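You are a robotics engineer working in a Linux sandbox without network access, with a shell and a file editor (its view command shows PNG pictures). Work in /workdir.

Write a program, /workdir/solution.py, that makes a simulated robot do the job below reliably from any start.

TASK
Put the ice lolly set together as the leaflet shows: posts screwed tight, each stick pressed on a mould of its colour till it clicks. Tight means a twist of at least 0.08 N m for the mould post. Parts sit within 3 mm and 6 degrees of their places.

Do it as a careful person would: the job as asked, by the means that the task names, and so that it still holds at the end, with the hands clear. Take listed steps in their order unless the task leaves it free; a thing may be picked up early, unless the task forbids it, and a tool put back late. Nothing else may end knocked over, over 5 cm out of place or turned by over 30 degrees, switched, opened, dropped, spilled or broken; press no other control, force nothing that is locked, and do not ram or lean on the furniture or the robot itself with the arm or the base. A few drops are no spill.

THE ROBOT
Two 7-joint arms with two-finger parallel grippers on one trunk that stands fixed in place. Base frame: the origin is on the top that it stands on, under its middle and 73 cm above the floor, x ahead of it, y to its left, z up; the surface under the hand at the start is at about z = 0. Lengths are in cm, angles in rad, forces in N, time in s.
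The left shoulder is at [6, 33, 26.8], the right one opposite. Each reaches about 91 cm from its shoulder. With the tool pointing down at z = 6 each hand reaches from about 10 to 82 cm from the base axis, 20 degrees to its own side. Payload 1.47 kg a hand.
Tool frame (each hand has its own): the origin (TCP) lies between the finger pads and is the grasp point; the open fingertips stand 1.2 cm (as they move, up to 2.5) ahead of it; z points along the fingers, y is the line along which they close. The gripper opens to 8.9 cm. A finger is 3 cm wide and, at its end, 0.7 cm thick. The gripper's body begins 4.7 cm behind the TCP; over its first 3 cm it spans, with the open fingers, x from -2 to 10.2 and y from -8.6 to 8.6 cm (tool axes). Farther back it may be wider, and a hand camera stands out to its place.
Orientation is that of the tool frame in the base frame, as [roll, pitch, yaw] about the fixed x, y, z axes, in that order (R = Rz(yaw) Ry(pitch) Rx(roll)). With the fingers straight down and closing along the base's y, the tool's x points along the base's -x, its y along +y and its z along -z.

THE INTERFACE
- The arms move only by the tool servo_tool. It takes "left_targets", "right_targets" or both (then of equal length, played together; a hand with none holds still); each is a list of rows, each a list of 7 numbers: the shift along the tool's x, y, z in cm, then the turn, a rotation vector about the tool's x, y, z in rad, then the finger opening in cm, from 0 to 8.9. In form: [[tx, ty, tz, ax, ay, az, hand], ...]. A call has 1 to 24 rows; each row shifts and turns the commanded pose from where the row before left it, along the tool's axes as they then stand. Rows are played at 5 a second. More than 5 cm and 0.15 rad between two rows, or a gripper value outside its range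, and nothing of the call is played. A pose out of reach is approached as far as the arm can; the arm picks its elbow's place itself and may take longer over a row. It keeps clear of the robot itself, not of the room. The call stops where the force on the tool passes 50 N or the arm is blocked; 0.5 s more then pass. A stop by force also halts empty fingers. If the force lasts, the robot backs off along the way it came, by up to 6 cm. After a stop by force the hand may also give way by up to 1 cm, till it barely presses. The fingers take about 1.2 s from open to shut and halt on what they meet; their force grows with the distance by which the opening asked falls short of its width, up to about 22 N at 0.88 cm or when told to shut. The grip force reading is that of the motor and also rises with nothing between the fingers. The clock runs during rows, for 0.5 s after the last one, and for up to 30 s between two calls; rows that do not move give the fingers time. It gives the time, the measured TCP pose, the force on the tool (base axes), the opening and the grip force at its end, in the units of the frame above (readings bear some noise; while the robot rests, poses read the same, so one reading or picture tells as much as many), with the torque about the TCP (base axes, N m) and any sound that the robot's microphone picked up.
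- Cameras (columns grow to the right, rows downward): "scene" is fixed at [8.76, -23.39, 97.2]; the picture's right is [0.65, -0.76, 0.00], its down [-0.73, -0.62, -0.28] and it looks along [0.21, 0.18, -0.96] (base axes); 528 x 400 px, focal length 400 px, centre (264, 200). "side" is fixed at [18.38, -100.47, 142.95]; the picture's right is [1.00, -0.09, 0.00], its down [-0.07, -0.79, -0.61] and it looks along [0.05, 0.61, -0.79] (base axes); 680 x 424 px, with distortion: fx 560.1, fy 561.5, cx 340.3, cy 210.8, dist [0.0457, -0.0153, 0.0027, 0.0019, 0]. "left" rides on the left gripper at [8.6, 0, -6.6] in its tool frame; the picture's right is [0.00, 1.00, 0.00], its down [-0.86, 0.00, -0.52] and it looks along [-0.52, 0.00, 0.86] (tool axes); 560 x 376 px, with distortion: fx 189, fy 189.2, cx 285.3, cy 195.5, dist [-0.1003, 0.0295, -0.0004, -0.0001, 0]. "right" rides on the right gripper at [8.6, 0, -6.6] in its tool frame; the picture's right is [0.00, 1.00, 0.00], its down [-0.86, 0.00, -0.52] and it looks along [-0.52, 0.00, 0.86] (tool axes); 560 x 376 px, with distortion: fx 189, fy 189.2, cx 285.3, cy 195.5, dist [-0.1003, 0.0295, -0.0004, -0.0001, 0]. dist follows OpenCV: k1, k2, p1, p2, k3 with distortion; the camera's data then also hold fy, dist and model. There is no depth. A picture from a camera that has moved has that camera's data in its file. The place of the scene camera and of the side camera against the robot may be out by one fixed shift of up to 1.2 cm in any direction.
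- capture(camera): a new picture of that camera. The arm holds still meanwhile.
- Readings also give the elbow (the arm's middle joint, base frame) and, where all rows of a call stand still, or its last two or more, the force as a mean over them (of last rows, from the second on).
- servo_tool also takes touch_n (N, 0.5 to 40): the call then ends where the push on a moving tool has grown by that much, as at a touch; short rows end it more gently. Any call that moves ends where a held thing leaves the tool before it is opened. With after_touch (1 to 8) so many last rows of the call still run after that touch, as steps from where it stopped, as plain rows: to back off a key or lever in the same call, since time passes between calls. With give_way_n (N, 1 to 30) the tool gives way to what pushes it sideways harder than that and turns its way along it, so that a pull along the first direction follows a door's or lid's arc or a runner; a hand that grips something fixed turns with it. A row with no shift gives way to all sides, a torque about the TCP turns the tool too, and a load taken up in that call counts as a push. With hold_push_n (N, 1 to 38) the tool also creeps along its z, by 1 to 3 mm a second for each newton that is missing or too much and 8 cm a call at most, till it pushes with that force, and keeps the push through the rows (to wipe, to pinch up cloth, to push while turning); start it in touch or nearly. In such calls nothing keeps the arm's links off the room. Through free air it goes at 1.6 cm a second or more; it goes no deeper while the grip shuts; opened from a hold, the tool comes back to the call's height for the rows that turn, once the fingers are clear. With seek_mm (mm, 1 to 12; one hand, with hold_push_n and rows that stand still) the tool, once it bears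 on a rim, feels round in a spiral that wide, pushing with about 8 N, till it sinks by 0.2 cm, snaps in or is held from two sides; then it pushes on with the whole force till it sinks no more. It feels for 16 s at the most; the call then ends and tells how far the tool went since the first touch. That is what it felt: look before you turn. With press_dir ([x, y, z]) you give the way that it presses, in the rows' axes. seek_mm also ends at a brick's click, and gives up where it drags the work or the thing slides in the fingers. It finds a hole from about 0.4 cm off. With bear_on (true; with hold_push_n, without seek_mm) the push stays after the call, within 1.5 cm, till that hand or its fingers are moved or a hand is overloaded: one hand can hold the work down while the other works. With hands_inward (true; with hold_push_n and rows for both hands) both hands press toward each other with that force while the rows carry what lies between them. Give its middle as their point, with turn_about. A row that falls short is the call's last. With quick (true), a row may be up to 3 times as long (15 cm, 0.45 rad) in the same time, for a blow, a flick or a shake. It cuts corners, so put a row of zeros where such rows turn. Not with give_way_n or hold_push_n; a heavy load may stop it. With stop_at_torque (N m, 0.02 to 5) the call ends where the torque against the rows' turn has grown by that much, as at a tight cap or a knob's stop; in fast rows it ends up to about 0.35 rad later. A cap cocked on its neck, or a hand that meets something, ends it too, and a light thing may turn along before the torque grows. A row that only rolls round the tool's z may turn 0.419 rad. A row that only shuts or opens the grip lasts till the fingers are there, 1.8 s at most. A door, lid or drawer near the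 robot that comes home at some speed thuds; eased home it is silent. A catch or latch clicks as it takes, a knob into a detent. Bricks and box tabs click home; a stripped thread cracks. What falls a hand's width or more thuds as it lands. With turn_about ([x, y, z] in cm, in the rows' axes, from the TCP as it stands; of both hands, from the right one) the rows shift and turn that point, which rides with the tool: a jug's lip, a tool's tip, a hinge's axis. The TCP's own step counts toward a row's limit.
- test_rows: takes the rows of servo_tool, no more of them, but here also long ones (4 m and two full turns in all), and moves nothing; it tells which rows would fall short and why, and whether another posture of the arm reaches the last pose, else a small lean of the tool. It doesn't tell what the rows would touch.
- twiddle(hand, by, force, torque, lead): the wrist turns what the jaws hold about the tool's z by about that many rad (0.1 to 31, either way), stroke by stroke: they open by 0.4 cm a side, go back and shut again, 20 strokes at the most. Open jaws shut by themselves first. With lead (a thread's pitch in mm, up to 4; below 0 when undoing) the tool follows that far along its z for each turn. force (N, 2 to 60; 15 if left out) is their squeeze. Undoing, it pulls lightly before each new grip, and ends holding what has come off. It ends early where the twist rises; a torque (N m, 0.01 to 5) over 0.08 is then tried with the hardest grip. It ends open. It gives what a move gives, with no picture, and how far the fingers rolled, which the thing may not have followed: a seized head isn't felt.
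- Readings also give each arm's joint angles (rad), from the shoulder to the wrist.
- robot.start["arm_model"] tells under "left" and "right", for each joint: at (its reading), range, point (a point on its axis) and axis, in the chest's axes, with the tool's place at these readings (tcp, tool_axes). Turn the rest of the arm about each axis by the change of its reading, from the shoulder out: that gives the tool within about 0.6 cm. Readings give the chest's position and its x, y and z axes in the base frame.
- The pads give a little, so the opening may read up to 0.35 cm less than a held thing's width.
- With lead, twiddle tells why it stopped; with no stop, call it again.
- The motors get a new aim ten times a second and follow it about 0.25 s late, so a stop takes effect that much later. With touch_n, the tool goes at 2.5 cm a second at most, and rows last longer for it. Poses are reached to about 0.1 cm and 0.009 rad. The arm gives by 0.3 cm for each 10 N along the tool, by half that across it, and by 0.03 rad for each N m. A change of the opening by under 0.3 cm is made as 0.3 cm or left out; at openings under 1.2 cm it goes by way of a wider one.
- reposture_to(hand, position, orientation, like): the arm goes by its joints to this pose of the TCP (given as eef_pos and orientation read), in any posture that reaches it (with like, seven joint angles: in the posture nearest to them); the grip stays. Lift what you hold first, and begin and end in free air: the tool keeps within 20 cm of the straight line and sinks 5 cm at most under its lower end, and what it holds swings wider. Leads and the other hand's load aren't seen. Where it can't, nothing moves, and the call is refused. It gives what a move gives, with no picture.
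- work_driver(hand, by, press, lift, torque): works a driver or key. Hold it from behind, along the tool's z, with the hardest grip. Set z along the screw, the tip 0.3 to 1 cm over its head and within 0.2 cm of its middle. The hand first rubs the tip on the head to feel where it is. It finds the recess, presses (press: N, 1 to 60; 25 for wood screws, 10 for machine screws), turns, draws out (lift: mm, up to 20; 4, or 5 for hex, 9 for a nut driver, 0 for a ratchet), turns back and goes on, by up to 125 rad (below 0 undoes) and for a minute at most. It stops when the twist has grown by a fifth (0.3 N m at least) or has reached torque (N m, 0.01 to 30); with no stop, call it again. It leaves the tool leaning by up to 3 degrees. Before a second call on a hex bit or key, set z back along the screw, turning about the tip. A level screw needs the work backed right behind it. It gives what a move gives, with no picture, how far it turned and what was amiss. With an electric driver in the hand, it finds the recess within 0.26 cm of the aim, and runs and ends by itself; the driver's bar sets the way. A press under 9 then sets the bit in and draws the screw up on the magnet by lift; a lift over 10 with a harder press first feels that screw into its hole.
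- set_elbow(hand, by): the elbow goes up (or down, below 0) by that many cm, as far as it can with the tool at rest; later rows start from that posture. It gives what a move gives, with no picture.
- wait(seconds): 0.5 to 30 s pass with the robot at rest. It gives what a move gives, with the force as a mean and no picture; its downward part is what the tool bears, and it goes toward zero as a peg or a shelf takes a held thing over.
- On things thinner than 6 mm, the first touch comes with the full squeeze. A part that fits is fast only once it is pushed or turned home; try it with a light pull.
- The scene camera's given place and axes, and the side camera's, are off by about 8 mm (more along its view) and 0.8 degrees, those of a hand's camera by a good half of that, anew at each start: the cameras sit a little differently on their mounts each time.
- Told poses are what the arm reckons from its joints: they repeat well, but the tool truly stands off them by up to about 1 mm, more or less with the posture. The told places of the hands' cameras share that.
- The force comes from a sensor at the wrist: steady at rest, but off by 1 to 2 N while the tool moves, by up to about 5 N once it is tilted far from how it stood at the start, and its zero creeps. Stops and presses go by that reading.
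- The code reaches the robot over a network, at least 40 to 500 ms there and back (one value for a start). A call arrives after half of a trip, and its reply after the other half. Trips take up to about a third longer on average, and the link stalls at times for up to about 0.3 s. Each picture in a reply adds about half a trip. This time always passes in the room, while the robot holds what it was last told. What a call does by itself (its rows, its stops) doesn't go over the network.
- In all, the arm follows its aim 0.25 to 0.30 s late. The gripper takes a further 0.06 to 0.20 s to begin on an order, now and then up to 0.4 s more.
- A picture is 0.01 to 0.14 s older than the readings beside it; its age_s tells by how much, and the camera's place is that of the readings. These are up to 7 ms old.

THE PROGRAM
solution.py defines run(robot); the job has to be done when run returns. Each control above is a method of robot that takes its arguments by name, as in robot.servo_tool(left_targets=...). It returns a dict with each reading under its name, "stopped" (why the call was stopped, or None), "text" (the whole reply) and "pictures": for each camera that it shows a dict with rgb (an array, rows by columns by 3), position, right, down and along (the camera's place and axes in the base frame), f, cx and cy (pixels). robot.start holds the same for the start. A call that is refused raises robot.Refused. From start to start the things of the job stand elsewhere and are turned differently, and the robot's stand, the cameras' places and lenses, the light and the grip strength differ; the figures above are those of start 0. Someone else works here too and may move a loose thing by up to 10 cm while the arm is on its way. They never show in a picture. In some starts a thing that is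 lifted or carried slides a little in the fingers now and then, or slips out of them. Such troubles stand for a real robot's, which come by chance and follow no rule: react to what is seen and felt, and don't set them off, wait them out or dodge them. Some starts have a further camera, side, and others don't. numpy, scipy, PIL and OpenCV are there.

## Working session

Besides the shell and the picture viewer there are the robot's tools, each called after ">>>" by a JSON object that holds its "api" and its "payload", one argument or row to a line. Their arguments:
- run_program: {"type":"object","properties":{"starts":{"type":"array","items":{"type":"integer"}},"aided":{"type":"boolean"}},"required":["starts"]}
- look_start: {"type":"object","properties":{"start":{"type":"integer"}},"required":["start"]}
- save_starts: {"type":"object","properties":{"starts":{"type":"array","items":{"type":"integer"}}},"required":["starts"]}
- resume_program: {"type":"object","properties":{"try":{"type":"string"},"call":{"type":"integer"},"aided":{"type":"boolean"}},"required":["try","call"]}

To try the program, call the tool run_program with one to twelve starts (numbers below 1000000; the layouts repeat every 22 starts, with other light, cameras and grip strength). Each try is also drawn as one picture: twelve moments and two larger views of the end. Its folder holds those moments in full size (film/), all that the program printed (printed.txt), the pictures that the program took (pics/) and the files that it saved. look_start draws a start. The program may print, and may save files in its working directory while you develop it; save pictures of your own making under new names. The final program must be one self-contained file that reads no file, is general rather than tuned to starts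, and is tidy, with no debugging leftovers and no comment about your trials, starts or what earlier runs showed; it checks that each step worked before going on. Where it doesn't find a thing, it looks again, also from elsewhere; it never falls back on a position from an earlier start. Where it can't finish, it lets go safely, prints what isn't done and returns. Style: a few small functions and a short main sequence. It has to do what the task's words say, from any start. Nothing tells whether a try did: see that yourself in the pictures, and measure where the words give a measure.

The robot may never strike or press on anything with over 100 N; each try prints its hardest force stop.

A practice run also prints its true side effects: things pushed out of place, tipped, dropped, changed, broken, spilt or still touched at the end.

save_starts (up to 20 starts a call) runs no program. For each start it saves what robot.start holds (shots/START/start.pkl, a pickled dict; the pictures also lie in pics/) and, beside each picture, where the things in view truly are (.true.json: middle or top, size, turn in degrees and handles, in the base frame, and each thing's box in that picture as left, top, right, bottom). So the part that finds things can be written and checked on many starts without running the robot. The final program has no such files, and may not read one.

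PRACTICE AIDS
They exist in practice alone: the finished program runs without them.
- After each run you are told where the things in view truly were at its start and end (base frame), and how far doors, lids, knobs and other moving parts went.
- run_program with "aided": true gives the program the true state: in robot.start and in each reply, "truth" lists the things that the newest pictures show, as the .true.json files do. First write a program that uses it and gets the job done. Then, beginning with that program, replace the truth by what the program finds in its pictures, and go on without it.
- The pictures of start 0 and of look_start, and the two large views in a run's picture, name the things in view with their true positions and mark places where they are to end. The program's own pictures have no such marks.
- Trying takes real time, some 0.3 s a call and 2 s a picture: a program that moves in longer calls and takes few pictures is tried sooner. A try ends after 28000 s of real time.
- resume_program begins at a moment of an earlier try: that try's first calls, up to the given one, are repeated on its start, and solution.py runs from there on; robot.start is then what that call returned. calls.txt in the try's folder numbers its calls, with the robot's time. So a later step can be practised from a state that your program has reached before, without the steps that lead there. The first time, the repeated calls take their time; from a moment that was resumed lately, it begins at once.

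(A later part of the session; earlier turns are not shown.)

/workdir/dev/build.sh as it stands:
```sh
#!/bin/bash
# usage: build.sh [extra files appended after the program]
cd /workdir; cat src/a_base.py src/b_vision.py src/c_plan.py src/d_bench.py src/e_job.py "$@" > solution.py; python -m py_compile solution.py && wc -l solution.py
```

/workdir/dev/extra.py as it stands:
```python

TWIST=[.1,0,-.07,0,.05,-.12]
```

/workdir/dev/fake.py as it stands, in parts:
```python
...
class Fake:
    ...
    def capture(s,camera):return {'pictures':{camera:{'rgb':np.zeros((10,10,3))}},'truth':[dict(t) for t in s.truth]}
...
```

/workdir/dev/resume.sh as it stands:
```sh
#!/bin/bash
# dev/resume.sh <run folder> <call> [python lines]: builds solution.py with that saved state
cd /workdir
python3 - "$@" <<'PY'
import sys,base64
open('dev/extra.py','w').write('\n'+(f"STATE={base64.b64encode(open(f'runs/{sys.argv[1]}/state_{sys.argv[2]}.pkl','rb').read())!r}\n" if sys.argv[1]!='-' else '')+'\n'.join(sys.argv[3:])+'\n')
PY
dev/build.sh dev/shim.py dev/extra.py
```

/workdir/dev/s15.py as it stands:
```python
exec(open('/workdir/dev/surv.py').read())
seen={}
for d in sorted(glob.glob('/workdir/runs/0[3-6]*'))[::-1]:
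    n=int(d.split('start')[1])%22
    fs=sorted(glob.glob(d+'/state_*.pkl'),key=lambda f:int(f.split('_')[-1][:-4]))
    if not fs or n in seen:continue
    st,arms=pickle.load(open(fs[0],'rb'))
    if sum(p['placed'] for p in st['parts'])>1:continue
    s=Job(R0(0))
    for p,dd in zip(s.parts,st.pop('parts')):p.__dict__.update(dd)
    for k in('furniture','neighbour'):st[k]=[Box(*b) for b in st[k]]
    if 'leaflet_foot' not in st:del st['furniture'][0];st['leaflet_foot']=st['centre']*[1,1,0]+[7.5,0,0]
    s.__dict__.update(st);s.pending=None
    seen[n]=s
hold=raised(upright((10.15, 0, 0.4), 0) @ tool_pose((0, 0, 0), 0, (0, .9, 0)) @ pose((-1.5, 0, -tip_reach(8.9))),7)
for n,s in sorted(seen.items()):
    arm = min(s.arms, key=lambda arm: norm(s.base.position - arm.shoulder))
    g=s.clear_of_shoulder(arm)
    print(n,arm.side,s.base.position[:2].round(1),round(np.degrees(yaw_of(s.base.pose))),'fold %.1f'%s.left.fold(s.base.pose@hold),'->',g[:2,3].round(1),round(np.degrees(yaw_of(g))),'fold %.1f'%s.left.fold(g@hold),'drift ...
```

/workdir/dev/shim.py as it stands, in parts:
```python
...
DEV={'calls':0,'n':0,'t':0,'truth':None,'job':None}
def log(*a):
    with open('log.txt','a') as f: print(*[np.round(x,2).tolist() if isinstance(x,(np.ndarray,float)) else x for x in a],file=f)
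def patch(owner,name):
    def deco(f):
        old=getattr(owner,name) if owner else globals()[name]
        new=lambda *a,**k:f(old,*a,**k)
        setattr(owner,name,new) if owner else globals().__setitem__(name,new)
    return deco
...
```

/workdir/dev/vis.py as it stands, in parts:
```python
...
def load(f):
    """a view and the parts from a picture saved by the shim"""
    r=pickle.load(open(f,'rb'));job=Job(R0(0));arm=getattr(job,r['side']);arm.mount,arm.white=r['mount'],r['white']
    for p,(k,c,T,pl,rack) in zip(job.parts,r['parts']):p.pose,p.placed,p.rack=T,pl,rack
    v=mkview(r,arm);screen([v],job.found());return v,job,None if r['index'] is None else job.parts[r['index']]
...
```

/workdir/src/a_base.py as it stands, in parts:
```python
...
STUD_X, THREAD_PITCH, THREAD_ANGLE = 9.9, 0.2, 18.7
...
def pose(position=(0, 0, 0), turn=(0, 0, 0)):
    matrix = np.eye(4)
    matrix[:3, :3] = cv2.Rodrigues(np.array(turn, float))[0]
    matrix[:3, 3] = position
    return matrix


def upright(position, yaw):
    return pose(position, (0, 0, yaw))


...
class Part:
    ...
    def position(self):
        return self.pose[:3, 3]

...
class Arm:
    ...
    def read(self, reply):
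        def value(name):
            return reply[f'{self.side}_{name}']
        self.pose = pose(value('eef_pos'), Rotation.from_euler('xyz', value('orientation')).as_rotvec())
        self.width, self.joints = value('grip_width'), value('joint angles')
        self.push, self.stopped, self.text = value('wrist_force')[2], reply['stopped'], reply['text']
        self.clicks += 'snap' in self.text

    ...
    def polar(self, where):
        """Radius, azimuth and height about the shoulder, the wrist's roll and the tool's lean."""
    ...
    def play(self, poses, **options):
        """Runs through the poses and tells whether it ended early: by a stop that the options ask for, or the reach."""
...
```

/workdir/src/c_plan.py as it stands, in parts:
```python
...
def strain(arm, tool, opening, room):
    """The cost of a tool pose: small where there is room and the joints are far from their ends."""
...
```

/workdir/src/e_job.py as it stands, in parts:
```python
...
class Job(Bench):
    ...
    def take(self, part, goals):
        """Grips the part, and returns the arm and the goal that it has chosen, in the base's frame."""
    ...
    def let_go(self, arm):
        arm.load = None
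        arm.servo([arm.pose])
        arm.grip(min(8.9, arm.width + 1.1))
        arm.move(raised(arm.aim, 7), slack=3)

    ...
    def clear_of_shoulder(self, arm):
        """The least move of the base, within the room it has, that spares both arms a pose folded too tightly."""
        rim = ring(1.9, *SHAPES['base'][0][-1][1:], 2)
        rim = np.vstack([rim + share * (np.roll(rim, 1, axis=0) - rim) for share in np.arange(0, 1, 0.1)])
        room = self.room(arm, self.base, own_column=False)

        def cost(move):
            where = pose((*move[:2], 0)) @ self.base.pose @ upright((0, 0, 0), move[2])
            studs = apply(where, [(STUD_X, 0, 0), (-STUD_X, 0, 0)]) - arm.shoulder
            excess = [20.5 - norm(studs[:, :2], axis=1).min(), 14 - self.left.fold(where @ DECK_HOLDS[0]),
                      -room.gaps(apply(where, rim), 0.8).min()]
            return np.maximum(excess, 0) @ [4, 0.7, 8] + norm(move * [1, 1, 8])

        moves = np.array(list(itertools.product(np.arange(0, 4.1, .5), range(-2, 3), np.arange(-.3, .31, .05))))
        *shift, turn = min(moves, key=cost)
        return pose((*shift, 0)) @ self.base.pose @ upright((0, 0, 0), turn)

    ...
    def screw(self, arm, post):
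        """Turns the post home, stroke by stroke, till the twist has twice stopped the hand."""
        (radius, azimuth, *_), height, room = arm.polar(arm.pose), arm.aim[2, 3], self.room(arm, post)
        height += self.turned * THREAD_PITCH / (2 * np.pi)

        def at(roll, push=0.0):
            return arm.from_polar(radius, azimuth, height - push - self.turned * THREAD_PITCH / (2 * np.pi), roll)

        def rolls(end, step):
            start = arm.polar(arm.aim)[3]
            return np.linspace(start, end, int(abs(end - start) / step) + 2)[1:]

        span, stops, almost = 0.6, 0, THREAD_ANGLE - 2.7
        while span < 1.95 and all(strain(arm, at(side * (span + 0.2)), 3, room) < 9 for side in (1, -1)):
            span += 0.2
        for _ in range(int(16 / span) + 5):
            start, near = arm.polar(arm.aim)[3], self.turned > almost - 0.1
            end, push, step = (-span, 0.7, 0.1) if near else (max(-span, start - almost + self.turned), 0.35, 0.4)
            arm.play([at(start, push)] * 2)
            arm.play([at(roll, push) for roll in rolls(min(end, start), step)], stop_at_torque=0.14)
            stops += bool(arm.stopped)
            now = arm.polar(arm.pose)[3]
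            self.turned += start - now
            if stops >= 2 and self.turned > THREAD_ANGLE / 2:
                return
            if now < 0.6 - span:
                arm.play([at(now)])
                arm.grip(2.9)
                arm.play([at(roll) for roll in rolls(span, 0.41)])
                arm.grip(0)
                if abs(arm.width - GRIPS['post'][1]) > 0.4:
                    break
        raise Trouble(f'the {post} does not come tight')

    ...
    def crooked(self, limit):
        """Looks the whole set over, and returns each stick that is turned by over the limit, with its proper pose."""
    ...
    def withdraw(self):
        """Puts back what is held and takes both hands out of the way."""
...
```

```bash
cd /workdir; sed -n 1,40p runs/068_start152/log.txt | grep -v '^      ' | cut -c1-150; ls runs/068_start156/state*; cat > dev/play.txt <<'E'
@patch(Job,'straighten')
def _(old,s):
    s.withdraw();s.crooked(1)
    stick=min([p for p in s.parts if p.kind=='stick' and p.colour=='yellow'],key=lambda p:p.position[0])
    arm,seat=s.take(stick,[stick.pose]);a=arm.pose
    def show():
        tr=arm.robot.capture(camera=arm.side)['truth'];mid=arm.pose[:3,3]
        m,k,b,d=[min([t for t in tr if t['name']==n],key=lambda t:norm(mid[:2]-t['centre'][:2])) for n in('lolly mould','lolly stick','mould base','mould deck')]
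        R=upright((0,0,0),np.radians(b['yaw']))[:2,:2]
        return np.r_[(np.array(m['centre'])-b['centre'])[:2]@R,(np.array(k['centre'])-b['centre'])[:2]@R,(np.array(d['centre'])-b['centre'])[:2]@R,m['tilt'],m['yaw']-b['yaw']]
    for way in((1,0),(-1,0),(0,1),(0,-1),(.7,.7),(-.7,-.7)):
        v=s.base.pose[:3,:2]@way;a=pose(.7*v)@a;arm.play([a]*3);out=[]
        for k in range(6):
            a=pose(.137*v)@a;arm.play([a]*2);out.append(show())
        log('PLAY',way,np.mean(out,0))
    s.let_go(arm)
E
dev/resume.sh 068_start156 $(ls runs/068_start156/state* | sed 's/.*state_//;s/.pkl//' | sort -n | tail -1) "$(cat dev/play.txt)"
```

```text
    reposture_to right [-0.904, -0.326, -0.037, 1.991, -0.012, 1.478, -1.588]
    reposture_to left [-0.906, -0.325, -0.037, 1.993, -0.012, 1.477, -1.592]
    reposture_to left [-0.925, -0.326, -0.021, 1.995, -0.007, 1.473, 0.855]
   fit calibrate 3 q 0.89 d 0.01 BIG [-0.59, -0.19, -0.03, 0.47, 0.0]
   fit calibrate 7 q 0.92 d 0.71 e [0.04, 0.06, -0.03, 0.26, 0.0]
    reposture_to right [-0.909, -0.325, -0.033, 1.991, -0.012, 1.478, -0.524]
   fit calibrate 7 q 0.72 d 0.29 e [-0.24, 0.06, -0.04, 0.29, 0.0]
   fit calibrate 11 q 0.86 d 0.24 e [-0.01, 0.04, -0.04, 0.45, 0.0]
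survey 75.3 cpu 3.36 pic 12
  SLIDE [23.96, 2.9, 0.02] 59.61 -> [23.96, 2.9] 59.61
t 75.3 post call 35
  plan grey post left 1.9 [39.74, -0.5, 6.5, 1.54, 0.0, 0.0] [31.5, -0.75, 7.32, 1.79, -0.0, -0.0]
   fit approach 12 q 0.84 d 0.04 e [-0.02, -0.01, 0.0, 0.0, 0.0]
   gripped 1.88
   fit regard 13 q 0.51 d 0.05 e [0.03, 0.02, 0.02, 0.0, 1.0]
   fit track 13 q 0.63 d 0.01 e [0.05, 0.15, -0.03, -0.47, 0.0]
   lower 2.2 True [-0.05, -0.1, 0.98] 0.0 
   lower 1.53 True [0.13, -0.15, 1.22] 0.6 
   lower 1.77 True [0.25, -0.03, 1.22] 0.8 
   lower 1.77 True [0.16, 0.23, 1.21] 0.6 
   lower 1.76 True [-0.11, 0.25, 1.21] 1.0 
   lower 1.76 True [-0.27, -0.14, 1.06] 0.1 
   SEEK 136.0 [-0.19, 0.07, 0.54]  
   screwed 19.61
runs/068_start156/state_115.pkl
runs/068_start156/state_189.pkl
runs/068_start156/state_209.pkl
runs/068_start156/state_230.pkl
runs/068_start156/state_248.pkl
runs/068_start156/state_267.pkl
runs/068_start156/state_286.pkl
runs/068_start156/state_305.pkl
runs/068_start156/state_324.pkl
runs/068_start156/state_351.pkl
runs/068_start156/state_372.pkl
runs/068_start156/state_395.pkl
runs/068_start156/state_415.pkl
runs/068_start156/state_436.pkl
runs/068_start156/state_55.pkl
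1464 solution.py
```

>>> {"api": "resume_program", "payload": {
  "try": "068_start156",
  "call": 436,
  "aided": true
}}

```text
start 156: the program ran to its end; ended at 775 s after 137 calls; force stops 0; side effects: none; picture: runs/069_start156/film.png
truly, at the start (base frame, cm): mould base middle [22.7, -0.8, 1.0], turned -87.0 degrees; mould deck middle [39.0, -1.4, 2.2], turned -102.0 degrees; lolly mould middle [24.0, 23.2, 4.8], turned -97.0 degrees; lolly mould middle [31.0, 31.4, 4.8], turned -97.0 degrees; lolly mould middle [25.0, 32.2, 4.8], turned -97.0 degrees; lolly mould middle [35.9, 21.8, 4.8], turned -97.0 degrees; lolly mould middle [37.0, 30.7, 4.8], turned -97.0 degrees; lolly mould middle [29.9, 22.5, 4.8], turned -97.0 degrees; mould post middle [42.2, 15.1, 3.7], turned 124.0 degrees; mould post middle [47.3, -19.0, 3.7], turned 70.0 degrees; lolly stick middle [34.5, -22.0, 5.9], turned -103.0 degrees; lolly stick middle [26.6, -29.3, 5.9], turned -103.0 degrees; lolly stick middle [32.4, -30.7, 5.9], turned -103.0 degrees; lolly stick middle [22.9, -19.2, 5.9], turned -103.0 degrees; lolly stick middle [20.8, -27.9, 5.9], turned -103.0 degrees; lolly stick middle [28.7, -20.6, 5.9], turned -103.0 degrees
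truly, at the end (base frame, cm): mould base middle [23.2, -0.9, 1.0], turned -90.0 degrees; mould deck middle [23.3, -0.9, 7.2], turned -90.0 degrees; lolly mould middle [25.9, 4.6, 5.6], turned -90.0 degrees; lolly mould middle [20.7, 4.6, 5.6], turned -90.0 degrees; lolly mould middle [25.8, -1.0, 5.6], turned -88.0 degrees; lolly mould middle [20.8, -1.0, 5.6], turned -91.0 degrees; lolly mould middle [20.6, -6.5, 5.6], turned -90.0 degrees; lolly mould middle [25.7, -6.5, 5.6], turned -91.0 degrees; mould post middle [23.3, 9.0, 4.5], turned 130.0 degrees; mould post middle [23.1, -10.8, 4.5], turned 99.0 degrees; lolly stick middle [25.9, 4.5, 9.4], turned -90.0 degrees; lolly stick middle [20.7, 4.7, 9.3], turned -90.0 degrees; lolly stick middle [20.8, -1.1, 9.3], turned -90.0 degrees; lolly stick middle [25.8, -0.9, 9.3], turned -88.0 degrees; lolly stick middle [25.7, -6.4, 9.3], turned -90.0 degrees; lolly stick middle [20.6, -6.5, 9.3], turned -91.0 degrees
```

```bash
cd /workdir; grep -E "PLAY|CROOK" runs/069*/log.txt; sed -n 40,75p runs/068_start152/log.txt | grep -v '^      ' | cut -c1-150; python - <<'E'
import pickle,glob
for f in sorted(glob.glob('runs/068_start152/0*.pkl'))[12:26]:
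    r=pickle.load(open(f,'rb'));print(f[-16:],[(t['centre'],t['yaw']) for t in r['truth'] if t['name']=='mould base'])
E
```

```text
  CROOKED 0 +1.3(+1,+1) +2.6(+1,+0) +1.8(+3,+3) -1.5(-2,-3) -0.7(+0,+0) -1.3(+0,+0)
PLAY (1, 0) [-0.17, -2.68, -0.07, -2.68, -0.07, 0.0, 0.0, -1.17]
PLAY (-1, 0) [0.18, -2.62, 0.28, -2.62, 0.03, -0.02, 0.5, -1.5]
PLAY (0, 1) [0.16, -2.8, 0.26, -2.78, 0.03, -0.1, 0.0, -0.5]
PLAY (0, -1) [0.14, -2.41, 0.24, -2.4, -0.0, 0.08, 1.0, 0.0]
PLAY (0.7, 0.7) [-0.16, -2.77, -0.08, -2.77, -0.03, -0.07, 0.33, 0.17]
PLAY (-0.7, -0.7) [0.21, -2.45, 0.29, -2.4, 0.08, 0.08, 1.0, -0.33]
   screwed 19.61
   fit track 14 q 0.73 d 0.05 e [-0.06, 0.02, -0.01, 0.32, 0.0]
t 198.0 post call 99
    reposture_to left [-0.901, -0.328, -0.04, 1.997, -0.012, 1.471, -1.59]
  plan grey post right 1.9 [44.62, 0.33, 6.5, -0.85, -0.0, -0.0] [37.71, 1.46, 7.34, -0.58, -0.0, 0.0]
   fit approach 15 q 0.85 d 0.13 e [-0.07, 0.1, 0.0, 0.0, 0.0]
   gripped 1.88
   fit regard 16 q 0.51 d 0.09 e [-0.05, -0.1, 0.03, 0.0, 1.0]
   fit track 16 q 0.72 d 0.1 e [-0.03, 0.05, -0.0, 0.16, 0.0]
   lower 2.2 True [0.05, -0.06, 0.35] 0.9 
   screwed 18.74
   DOUBT 19 e [0.05, 0.08, -0.04, 0.04, 0.0]
   fit track 18 q 0.76 d 0.05 e [0.04, 0.04, -0.03, -0.03, 0.0]
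t 376.4 deck call 232
  plan white deck right 2.9 [48.95, 0.7, 3.46, 0.81, 0.0, -0.0] [44.05, 1.27, 8.49, 2.31, -0.0, -0.0]
   fit approach 19 q 0.77 d 0.05 e [0.05, 0.07, -0.0, 0.25, 0.0]
   gripped 2.8
   DOUBT 22 BIG [0.13, 0.24, -0.03, 0.33, 0.0]
   fit track 21 q 0.72 d 0.17 e [0.12, 0.1, -0.02, 0.08, 0.0]
   fit regard 22 q 0.74 d 0.26 e [-0.03, -0.02, 0.09, -0.06, 0.0]
   lower 2.4 True [-0.08, -0.03, 0.19] 0.3 
   fit track 23 q 0.82 d 0.01 e [0.05, 0.03, -0.0, -0.07, 0.0]
t 404.5 mould call 254
    reposture_to right [-0.902, -0.33, -0.038, 1.997, -0.012, 1.471, -1.585]
  plan yellow mould left 4.05 [11.18, -0.06, 9.9, 0.03, 0.01, 0.35] [30.19, -1.07, 10.75, -0.06, 0.32, 0.15]
   fit approach 24 q 0.7 d 0.25 e [-0.02, -0.02, 0.0, 0.34, 0.0]
   gripped 4.0
   fit regard 25 q 0.71 d 0.07 e [-0.06, -0.02, -0.03, 0.19, 0.0]
   fit track 25 q 0.66 d 0.16 e [0.05, 0.03, -0.01, -0.09, 0.0]
   lower 7.3 True [-0.0, -0.03, -0.0] 1.0 
   fit track 26 q 0.53 d 0.01 e [0.07, -0.09, -0.02, 0.55, 0.0]
t 439.8 mould call 276
    set_elbow left [0.534, -0.251, 0.524, 2.389, 0.087, 1.321, -0.145]
   STOP 442.1 set_elbow reach
  plan orange mould left 2.3 [14.29, -0.75, 10.01, 2.3, 0.35, -0.01] [30.74, -0.9, 10.84, 1.35, 0.15, -0.32]
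   fit approach 27 q 0.66 d 0.19 e [-0.05, 0.01, -0.0, -0.35, 0.0]
012_approach.pkl [([23.9, 2.8, 1.0], -120.0)]
/013_line_up.pkl [([23.9, 2.8, 1.0], -120.0)]
2/014_finish.pkl [([19.5, 7.9, 1.0], -160.0)]
015_approach.pkl [([19.5, 7.9, 1.0], -160.0)]
/016_line_up.pkl [([19.5, 7.9, 1.0], -160.0)]
2/017_finish.pkl [([19.1, 9.0, 1.0], -155.0)]
52/018_track.pkl [([19.1, 9.0, 1.0], -155.0)]
019_approach.pkl [([19.1, 9.0, 1.0], -155.0)]
/020_line_up.pkl [([19.1, 9.0, 1.0], -155.0)]
52/021_track.pkl [([19.1, 9.0, 1.0], -155.0)]
/022_line_up.pkl [([19.1, 9.0, 1.0], -155.0)]
2/023_finish.pkl [([19.2, 9.1, 1.0], -155.0)]
024_approach.pkl [([19.2, 9.1, 1.0], -155.0)]
/025_line_up.pkl [([19.2, 9.1, 1.0], -155.0)]
```

```bash
cd /workdir; cat runs/0[3-6]*/log.txt | grep screwed | awk '{print $2}' | sort -n | awk '{a[NR]=$1} END{print NR; for(i=1;i<=5;i++)printf "%s ",a[i]; printf "... %s ... ",a[int(NR/2)]; for(i=NR-14;i<=NR;i++)printf "%s ",a[i]; print ""}'; grep -B12 -E "screwed (19\.[3-9]|2)" runs/0[3-6]*/log.txt | grep -E "screwed|SEEK" | cut -c1-120; sed -n 52,100p runs/068_start152/calls.txt | paste -sd' ' | sed 's/ s servo_tool//g'
cat > dev/strokes.txt <<'E'
@patch(Arm,'read')
def _(old,s,reply):
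    old(s,reply)
    if 'screw' in [f.name for f in traceback.extract_stack()]:
        log('      S',reply['t'],'roll',float(s.polar(s.pose)[3]),'z',float(s.pose[2,3]),'w',s.width,'F',reply[s.side+'_wrist_force'],'M',reply[s.side+'_moment'],'turned',float(DEV['job'].turned),(s.stopped or '')[:60])
E
dev/resume.sh 068_start152 35 "ONLY=1" "$(cat dev/strokes.txt)"
```

```text
136
18.73 18.74 18.76 18.77 18.77 ... 18.87 ... 18.95 18.97 18.97 18.99 18.99 19.0 19.0 19.03 19.04 19.05 19.06 19.12 19.13 19.17 19.61 
runs/068_start152/log.txt-   SEEK 136.0 [-0.19, 0.07, 0.54]  
runs/068_start152/log.txt:   screwed 19.61
52 98.5 53 101.7 54 103.0 55 104.7 56 106.1 57 108.0 58 109.3 59 111.3 60 112.6 61 114.6 62 115.9 63 118.2 64 136.0 65 137.1 66 139.9 67 140.8 68 142.6 69 145.3 70 146.9 71 148.0 72 151.0 73 151.9 74 153.3 75 156.0 76 157.4 77 158.5 78 161.4 79 162.6 80 163.7 81 166.5 82 167.8 83 169.0 84 171.9 85 172.9 86 174.2 87 177.0 88 178.5 89 179.7 90 180.6 91 181.8 92 187.3 93 189.5 94 190.7 95 194.3 96 195.3 97 196.6 98 198.0 99 198.2 s capture 100 202.9
1454 solution.py
```

>>> {"api": "resume_program", "payload": {
  "try": "068_start152",
  "call": 35,
  "aided": true
}}

```text
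start 152: the program ran to its end; ended at 162 s after 55 calls; force stops 0; side effects: none; picture: runs/070_start152/film.png
truly, at the start (base frame, cm): mould base middle [23.9, 2.8, 1.0], turned -120.0 degrees; mould deck middle [43.4, -1.5, 2.2], turned -94.0 degrees; lolly mould middle [16.4, 23.5, 4.8], turned -92.0 degrees; lolly mould middle [22.7, 32.3, 4.8], turned -92.0 degrees; lolly mould middle [16.7, 32.5, 4.8], turned -92.0 degrees; lolly mould middle [28.4, 23.1, 4.8], turned -92.0 degrees; lolly mould middle [28.7, 32.1, 4.8], turned -92.0 degrees; lolly mould middle [22.4, 23.3, 4.8], turned -92.0 degrees; mould post middle [40.8, 13.8, 3.7], turned 53.0 degrees; mould post middle [48.3, -18.6, 3.7], turned 76.0 degrees; lolly stick middle [29.3, -23.3, 5.9], turned -58.0 degrees; lolly stick middle [29.0, -34.1, 5.9], turned -58.0 degrees; lolly stick middle [34.1, -31.0, 5.9], turned -58.0 degrees; lolly stick middle [19.1, -29.7, 5.9], turned -58.0 degrees; lolly stick middle [23.9, -37.3, 5.9], turned -58.0 degrees; lolly stick middle [24.2, -26.5, 5.9], turned -58.0 degrees
truly, at the end (base frame, cm): mould base middle [24.7, 2.4, 1.0], turned -117.0 degrees; mould deck middle [43.4, -1.5, 2.2], turned -94.0 degrees; lolly mould middle [16.4, 23.5, 4.8], turned -92.0 degrees; lolly mould middle [22.7, 32.3, 4.8], turned -92.0 degrees; lolly mould middle [16.7, 32.5, 4.8], turned -92.0 degrees; lolly mould middle [28.4, 23.1, 4.8], turned -92.0 degrees; lolly mould middle [28.7, 32.1, 4.8], turned -92.0 degrees; lolly mould middle [22.4, 23.3, 4.8], turned -92.0 degrees; mould post middle [29.2, 11.2, 4.5], turned 57.0 degrees; mould post middle [48.3, -18.6, 3.7], turned 76.0 degrees; lolly stick middle [29.3, -23.3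, 5.9], turned -58.0 degrees; lolly stick middle [29.0, -34.1, 5.9], turned -58.0 degrees; lolly stick middle [34.1, -31.0, 5.9], turned -58.0 degrees; lolly stick middle [19.1, -29.7, 5.9], turned -58.0 degrees; lolly stick middle [23.9, -37.3, 5.9], turned -58.0 degrees; lolly stick middle [24.2, -26.5, 5.9], turned -58.0 degrees
```

```bash
cd /workdir; cut -c1-190 runs/070*/log.txt
```

```text
t 0 post call 0
  plan grey post left 1.9 [39.74, -0.5, 6.5, 1.54, 0.0, 0.0] [31.5, -0.75, 7.32, 1.79, -0.0, -0.0]
   fit approach 0 q 0.85 d 0.03 e [0.02, -0.01, 0.0, 0.0, 0.0]
   gripped 1.88
   fit regard 1 q 0.39 d 0.04 e [0.03, 0.02, -0.02, 0.0, 0.0]
   DOUBT 3 e [0.08, 0.08, -0.02, -0.1, 0.0]
   fit track 2 q 0.62 d 0.03 e [0.05, 0.08, -0.02, -0.14, 0.0]
   lower 2.2 True [-0.03, -0.11, 0.55] 0.9 
      S 103.4 roll 1.8 z 7.92 w 1.88 F [-2.2, 1.4, 8.2] M [0.16, 0.04, -0.03] turned 0.0 
      S 106.2 roll -2.0 z 7.85 w 1.88 F [-0.4, 1.1, 6.4] M [0.18, 0.01, 0.01] turned 0.0 
      S 107.1 roll -2.0 z 7.84 w 1.88 F [-0.1, -0.6, 0.2] M [0.07, -0.04, 0.02] turned 3.8 
      S 108.5 roll -1.99 z 7.84 w 2.88 F [-0.3, -0.2, 0.1] M [0.04, -0.03, 0.01] turned 3.8 
      S 111.2 roll 2.0 z 7.83 w 2.88 F [0.0, -0.3, 0.2] M [0.05, 0.01, -0.01] turned 3.8 
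      S 112.8 roll 2.0 z 7.82 w 1.88 F [-0.1, -0.4, 0.1] M [0.05, 0.02, -0.01] turned 3.8 
      S 113.9 roll 2.0 z 7.8 w 1.88 F [-2.1, 1.3, 8.0] M [0.11, 0.08, -0.02] turned 3.8 
      S 117.2 roll -2.0 z 7.69 w 1.88 F [-0.8, -1.5, 3.7] M [0.19, 0.03, 0.02] turned 3.8 
      S 118.2 roll -2.0 z 7.7 w 1.88 F [-0.1, -0.6, 0.6] M [0.09, -0.03, 0.01] turned 7.8 
      S 119.3 roll -2.0 z 7.7 w 2.84 F [-0.1, -0.3, 0.3] M [0.06, -0.03, 0.0] turned 7.8 
      S 122.2 roll 2.01 z 7.69 w 2.84 F [-0.2, -0.1, 0.3] M [0.02, -0.03, 0.0] turned 7.8 
      S 123.8 roll 2.01 z 7.67 w 1.88 F [-0.2, 0.1, 0.6] M [0.0, 0.01, 0.0] turned 7.8 
      S 124.9 roll 2.01 z 7.66 w 1.88 F [-2.1, 1.7, 8.0] M [0.05, 0.07, -0.02] turned 7.8 
      S 127.9 roll -1.99 z 7.56 w 1.88 F [-0.7, -1.2, 4.1] M [0.12, 0.07, 0.02] turned 7.8 
      S 128.8 roll -1.99 z 7.56 w 1.88 F [-0.1, -0.8, 0.6] M [0.06, 0.01, 0.02] turned 11.79 
      S 130.0 roll -1.99 z 7.55 w 2.84 F [-0.1, -0.4, 0.0] M [0.07, 0.0, 0.01] turned 11.79 
      S 132.8 roll 2.0 z 7.56 w 2.84 F [-0.5, -0.3, -0.1] M [0.07, -0.07, 0.01] turned 11.79 
      S 134.1 roll 2.0 z 7.56 w 1.88 F [-0.2, -0.5, 0.0] M [0.07, -0.07, 0.02] turned 11.79 
      S 135.3 roll 2.0 z 7.57 w 1.88 F [-2.1, 1.4, 7.8] M [0.08, 0.03, -0.01] turned 11.79 
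      S 138.2 roll -2.0 z 7.46 w 1.88 F [-1.2, 0.6, 6.8] M [0.13, 0.04, 0.02] turned 11.79 
      S 139.2 roll -1.99 z 7.46 w 1.88 F [-0.1, -0.8, 0.5] M [0.04, 0.01, -0.02] turned 15.79 
      S 140.5 roll -1.99 z 7.46 w 2.88 F [0.1, -0.3, 0.1] M [0.05, 0.01, -0.01] turned 15.79 
      S 143.3 roll 2.0 z 7.41 w 2.88 F [-0.3, -0.2, 0.0] M [0.04, -0.04, -0.01] turned 15.79 
      S 144.6 roll 2.0 z 7.4 w 1.88 F [-0.3, 0.0, 0.0] M [0.02, -0.04, -0.02] turned 15.79 
      S 145.8 roll 2.0 z 7.39 w 1.88 F [-1.9, 1.5, 7.5] M [0.08, 0.07, -0.03] turned 15.79 
      S 146.7 roll 1.8 z 7.39 w 1.88 F [-0.5, 1.8, 7.2] M [0.12, 0.01, 0.01] turned 15.79 
      S 147.9 roll 1.8 z 7.38 w 1.88 F [-3.3, 4.3, 17.8] M [0.18, 0.09, -0.02] turned 15.99 
      S 153.6 roll -0.6 z 7.33 w 1.88 F [-1.9, 2.0, 13.5] M [-0.04, 0.05, 0.03] turned 15.99 
      S 155.9 roll -1.08 z 7.31 w 1.88 F [-0.8, 0.1, 1.0] M [0.07, -0.03, -0.04] turned 15.99 stopped in row 6 (left hand): the torque grew by the amount 
      S 157.1 roll -1.08 z 7.28 w 1.88 F [-3.0, 3.1, 16.5] M [0.22, 0.16, -0.04] turned 18.86 
      S 158.1 roll -1.11 z 7.24 w 1.88 F [-0.4, -0.1, -0.1] M [-0.01, -0.05, -0.03] turned 18.86 stopped in row 2 (left hand): the torque grew by the amount 
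   screwed 18.89
   fit track 3 q 0.74 d 0.01 e [-0.05, -0.0, -0.01, -0.42, 0.0]
END 161.8 cpu 0.95 ['white deck', 'orange mould', 'orange mould', 'yellow mould', 'yellow mould', 'purple mould', 'purple mould', 'orange stick', 'orange stick', 'yellow stick', 'yellow stic
```

```bash
cd /workdir; python - <<'E'
p='src/e_job.py';s=open(p).read()
a=s.index('        span, stops, almost');b=s.index('                arm.play([at(now)])')
s=s[:a]+'''        span, stops = 0.6, 0
        while span < 1.95 and all(strain(arm, at(side * (span + 0.2)), 3, room) < 9 for side in (1, -1)):
            span += 0.2
        for _ in range(int(16 / span) + 6):
            start, rest = arm.polar(arm.aim)[3], THREAD_ANGLE - self.turned
            if rest > 2.8:
                turn, push, step = rest - 2.7, 0.35, 0.4
            elif rest > 0.3:            # the push keeps the light base from turning along
                turn, push, step = rest + 0.6, 0.7, 0.1
            else:
                turn, push, step = 0.25 if stops else 1, 0.9, 0.1
            end, confirming = min(max(start - turn, -span), start), stops and rest <= 0.3
            arm.play([at(start, push)] * 2)
            arm.play([at(roll, push) for roll in rolls(end, step)], stop_at_torque=0.14)
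            stops += bool(arm.stopped)
            now = arm.polar(arm.pose)[3]
            self.turned += start - now
            if confirming or (stops >= 2 and self.turned > THREAD_ANGLE / 2):
                return
            if now < 0.6 - span or self.turned > THREAD_ANGLE + 0.5:
'''+s[b:]
s=s.replace('''"""Turns the post home, stroke by stroke, till the twist has twice stopped the hand."""''','''"""Turns the post home, stroke by stroke, till the twist stops the hand, and then pulls it up once more."""''')
s=s.replace('''        *shift, turn = min(moves, key=cost)
''','''        moves = moves[abs(moves[:, 2]) < 0.1 * norm(moves[:, :2], axis=1) + 0.01]      # it turns only as it slides
        *shift, turn = min(moves, key=cost)
''')
open(p,'w').write(s)
E
python dev/s15.py | awk '$NF>0.1'; dev/resume.sh - - "ONLY=2"
```

```text
2 right [23.2 -0.6] 85 fold 12.7 -> [23.7 -0.6] 82 fold 14.6 drift 0.8
5 right [ 26.5 -20.8] 86 fold 25.7 -> [ 27.  -20.8] 89 fold 25.0 drift 0.8
7 right [ 23.7 -20.9] 102 fold 20.1 -> [ 24.2 -20.9] 105 fold 20.0 drift 0.8
8 right [ 25.2 -32.7] 82 fold 35.8 -> [ 25.7 -32.7] 82 fold 36.1 drift 0.5
11 right [22.4 -0.1] 90 fold 9.3 -> [23.4 -1.1] 82 fold 14.8 drift 2.4
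12 right [ 25.8 -32.2] 105 fold 31.1 -> [ 26.3 -32.2] 105 fold 31.3 drift 0.5
13 right [ 25.3 -23.2] 93 fold 24.6 -> [ 25.8 -23.2] 96 fold 24.2 drift 0.8
16 right [ 22.3 -10.1] 94 fold 12.5 -> [ 22.8 -10.1] 91 fold 13.9 drift 0.8
19 right [24.3 -0.8] 90 fold 11.2 -> [24.8 -0.8] 88 fold 13.1 drift 0.8
1455 solution.py
```

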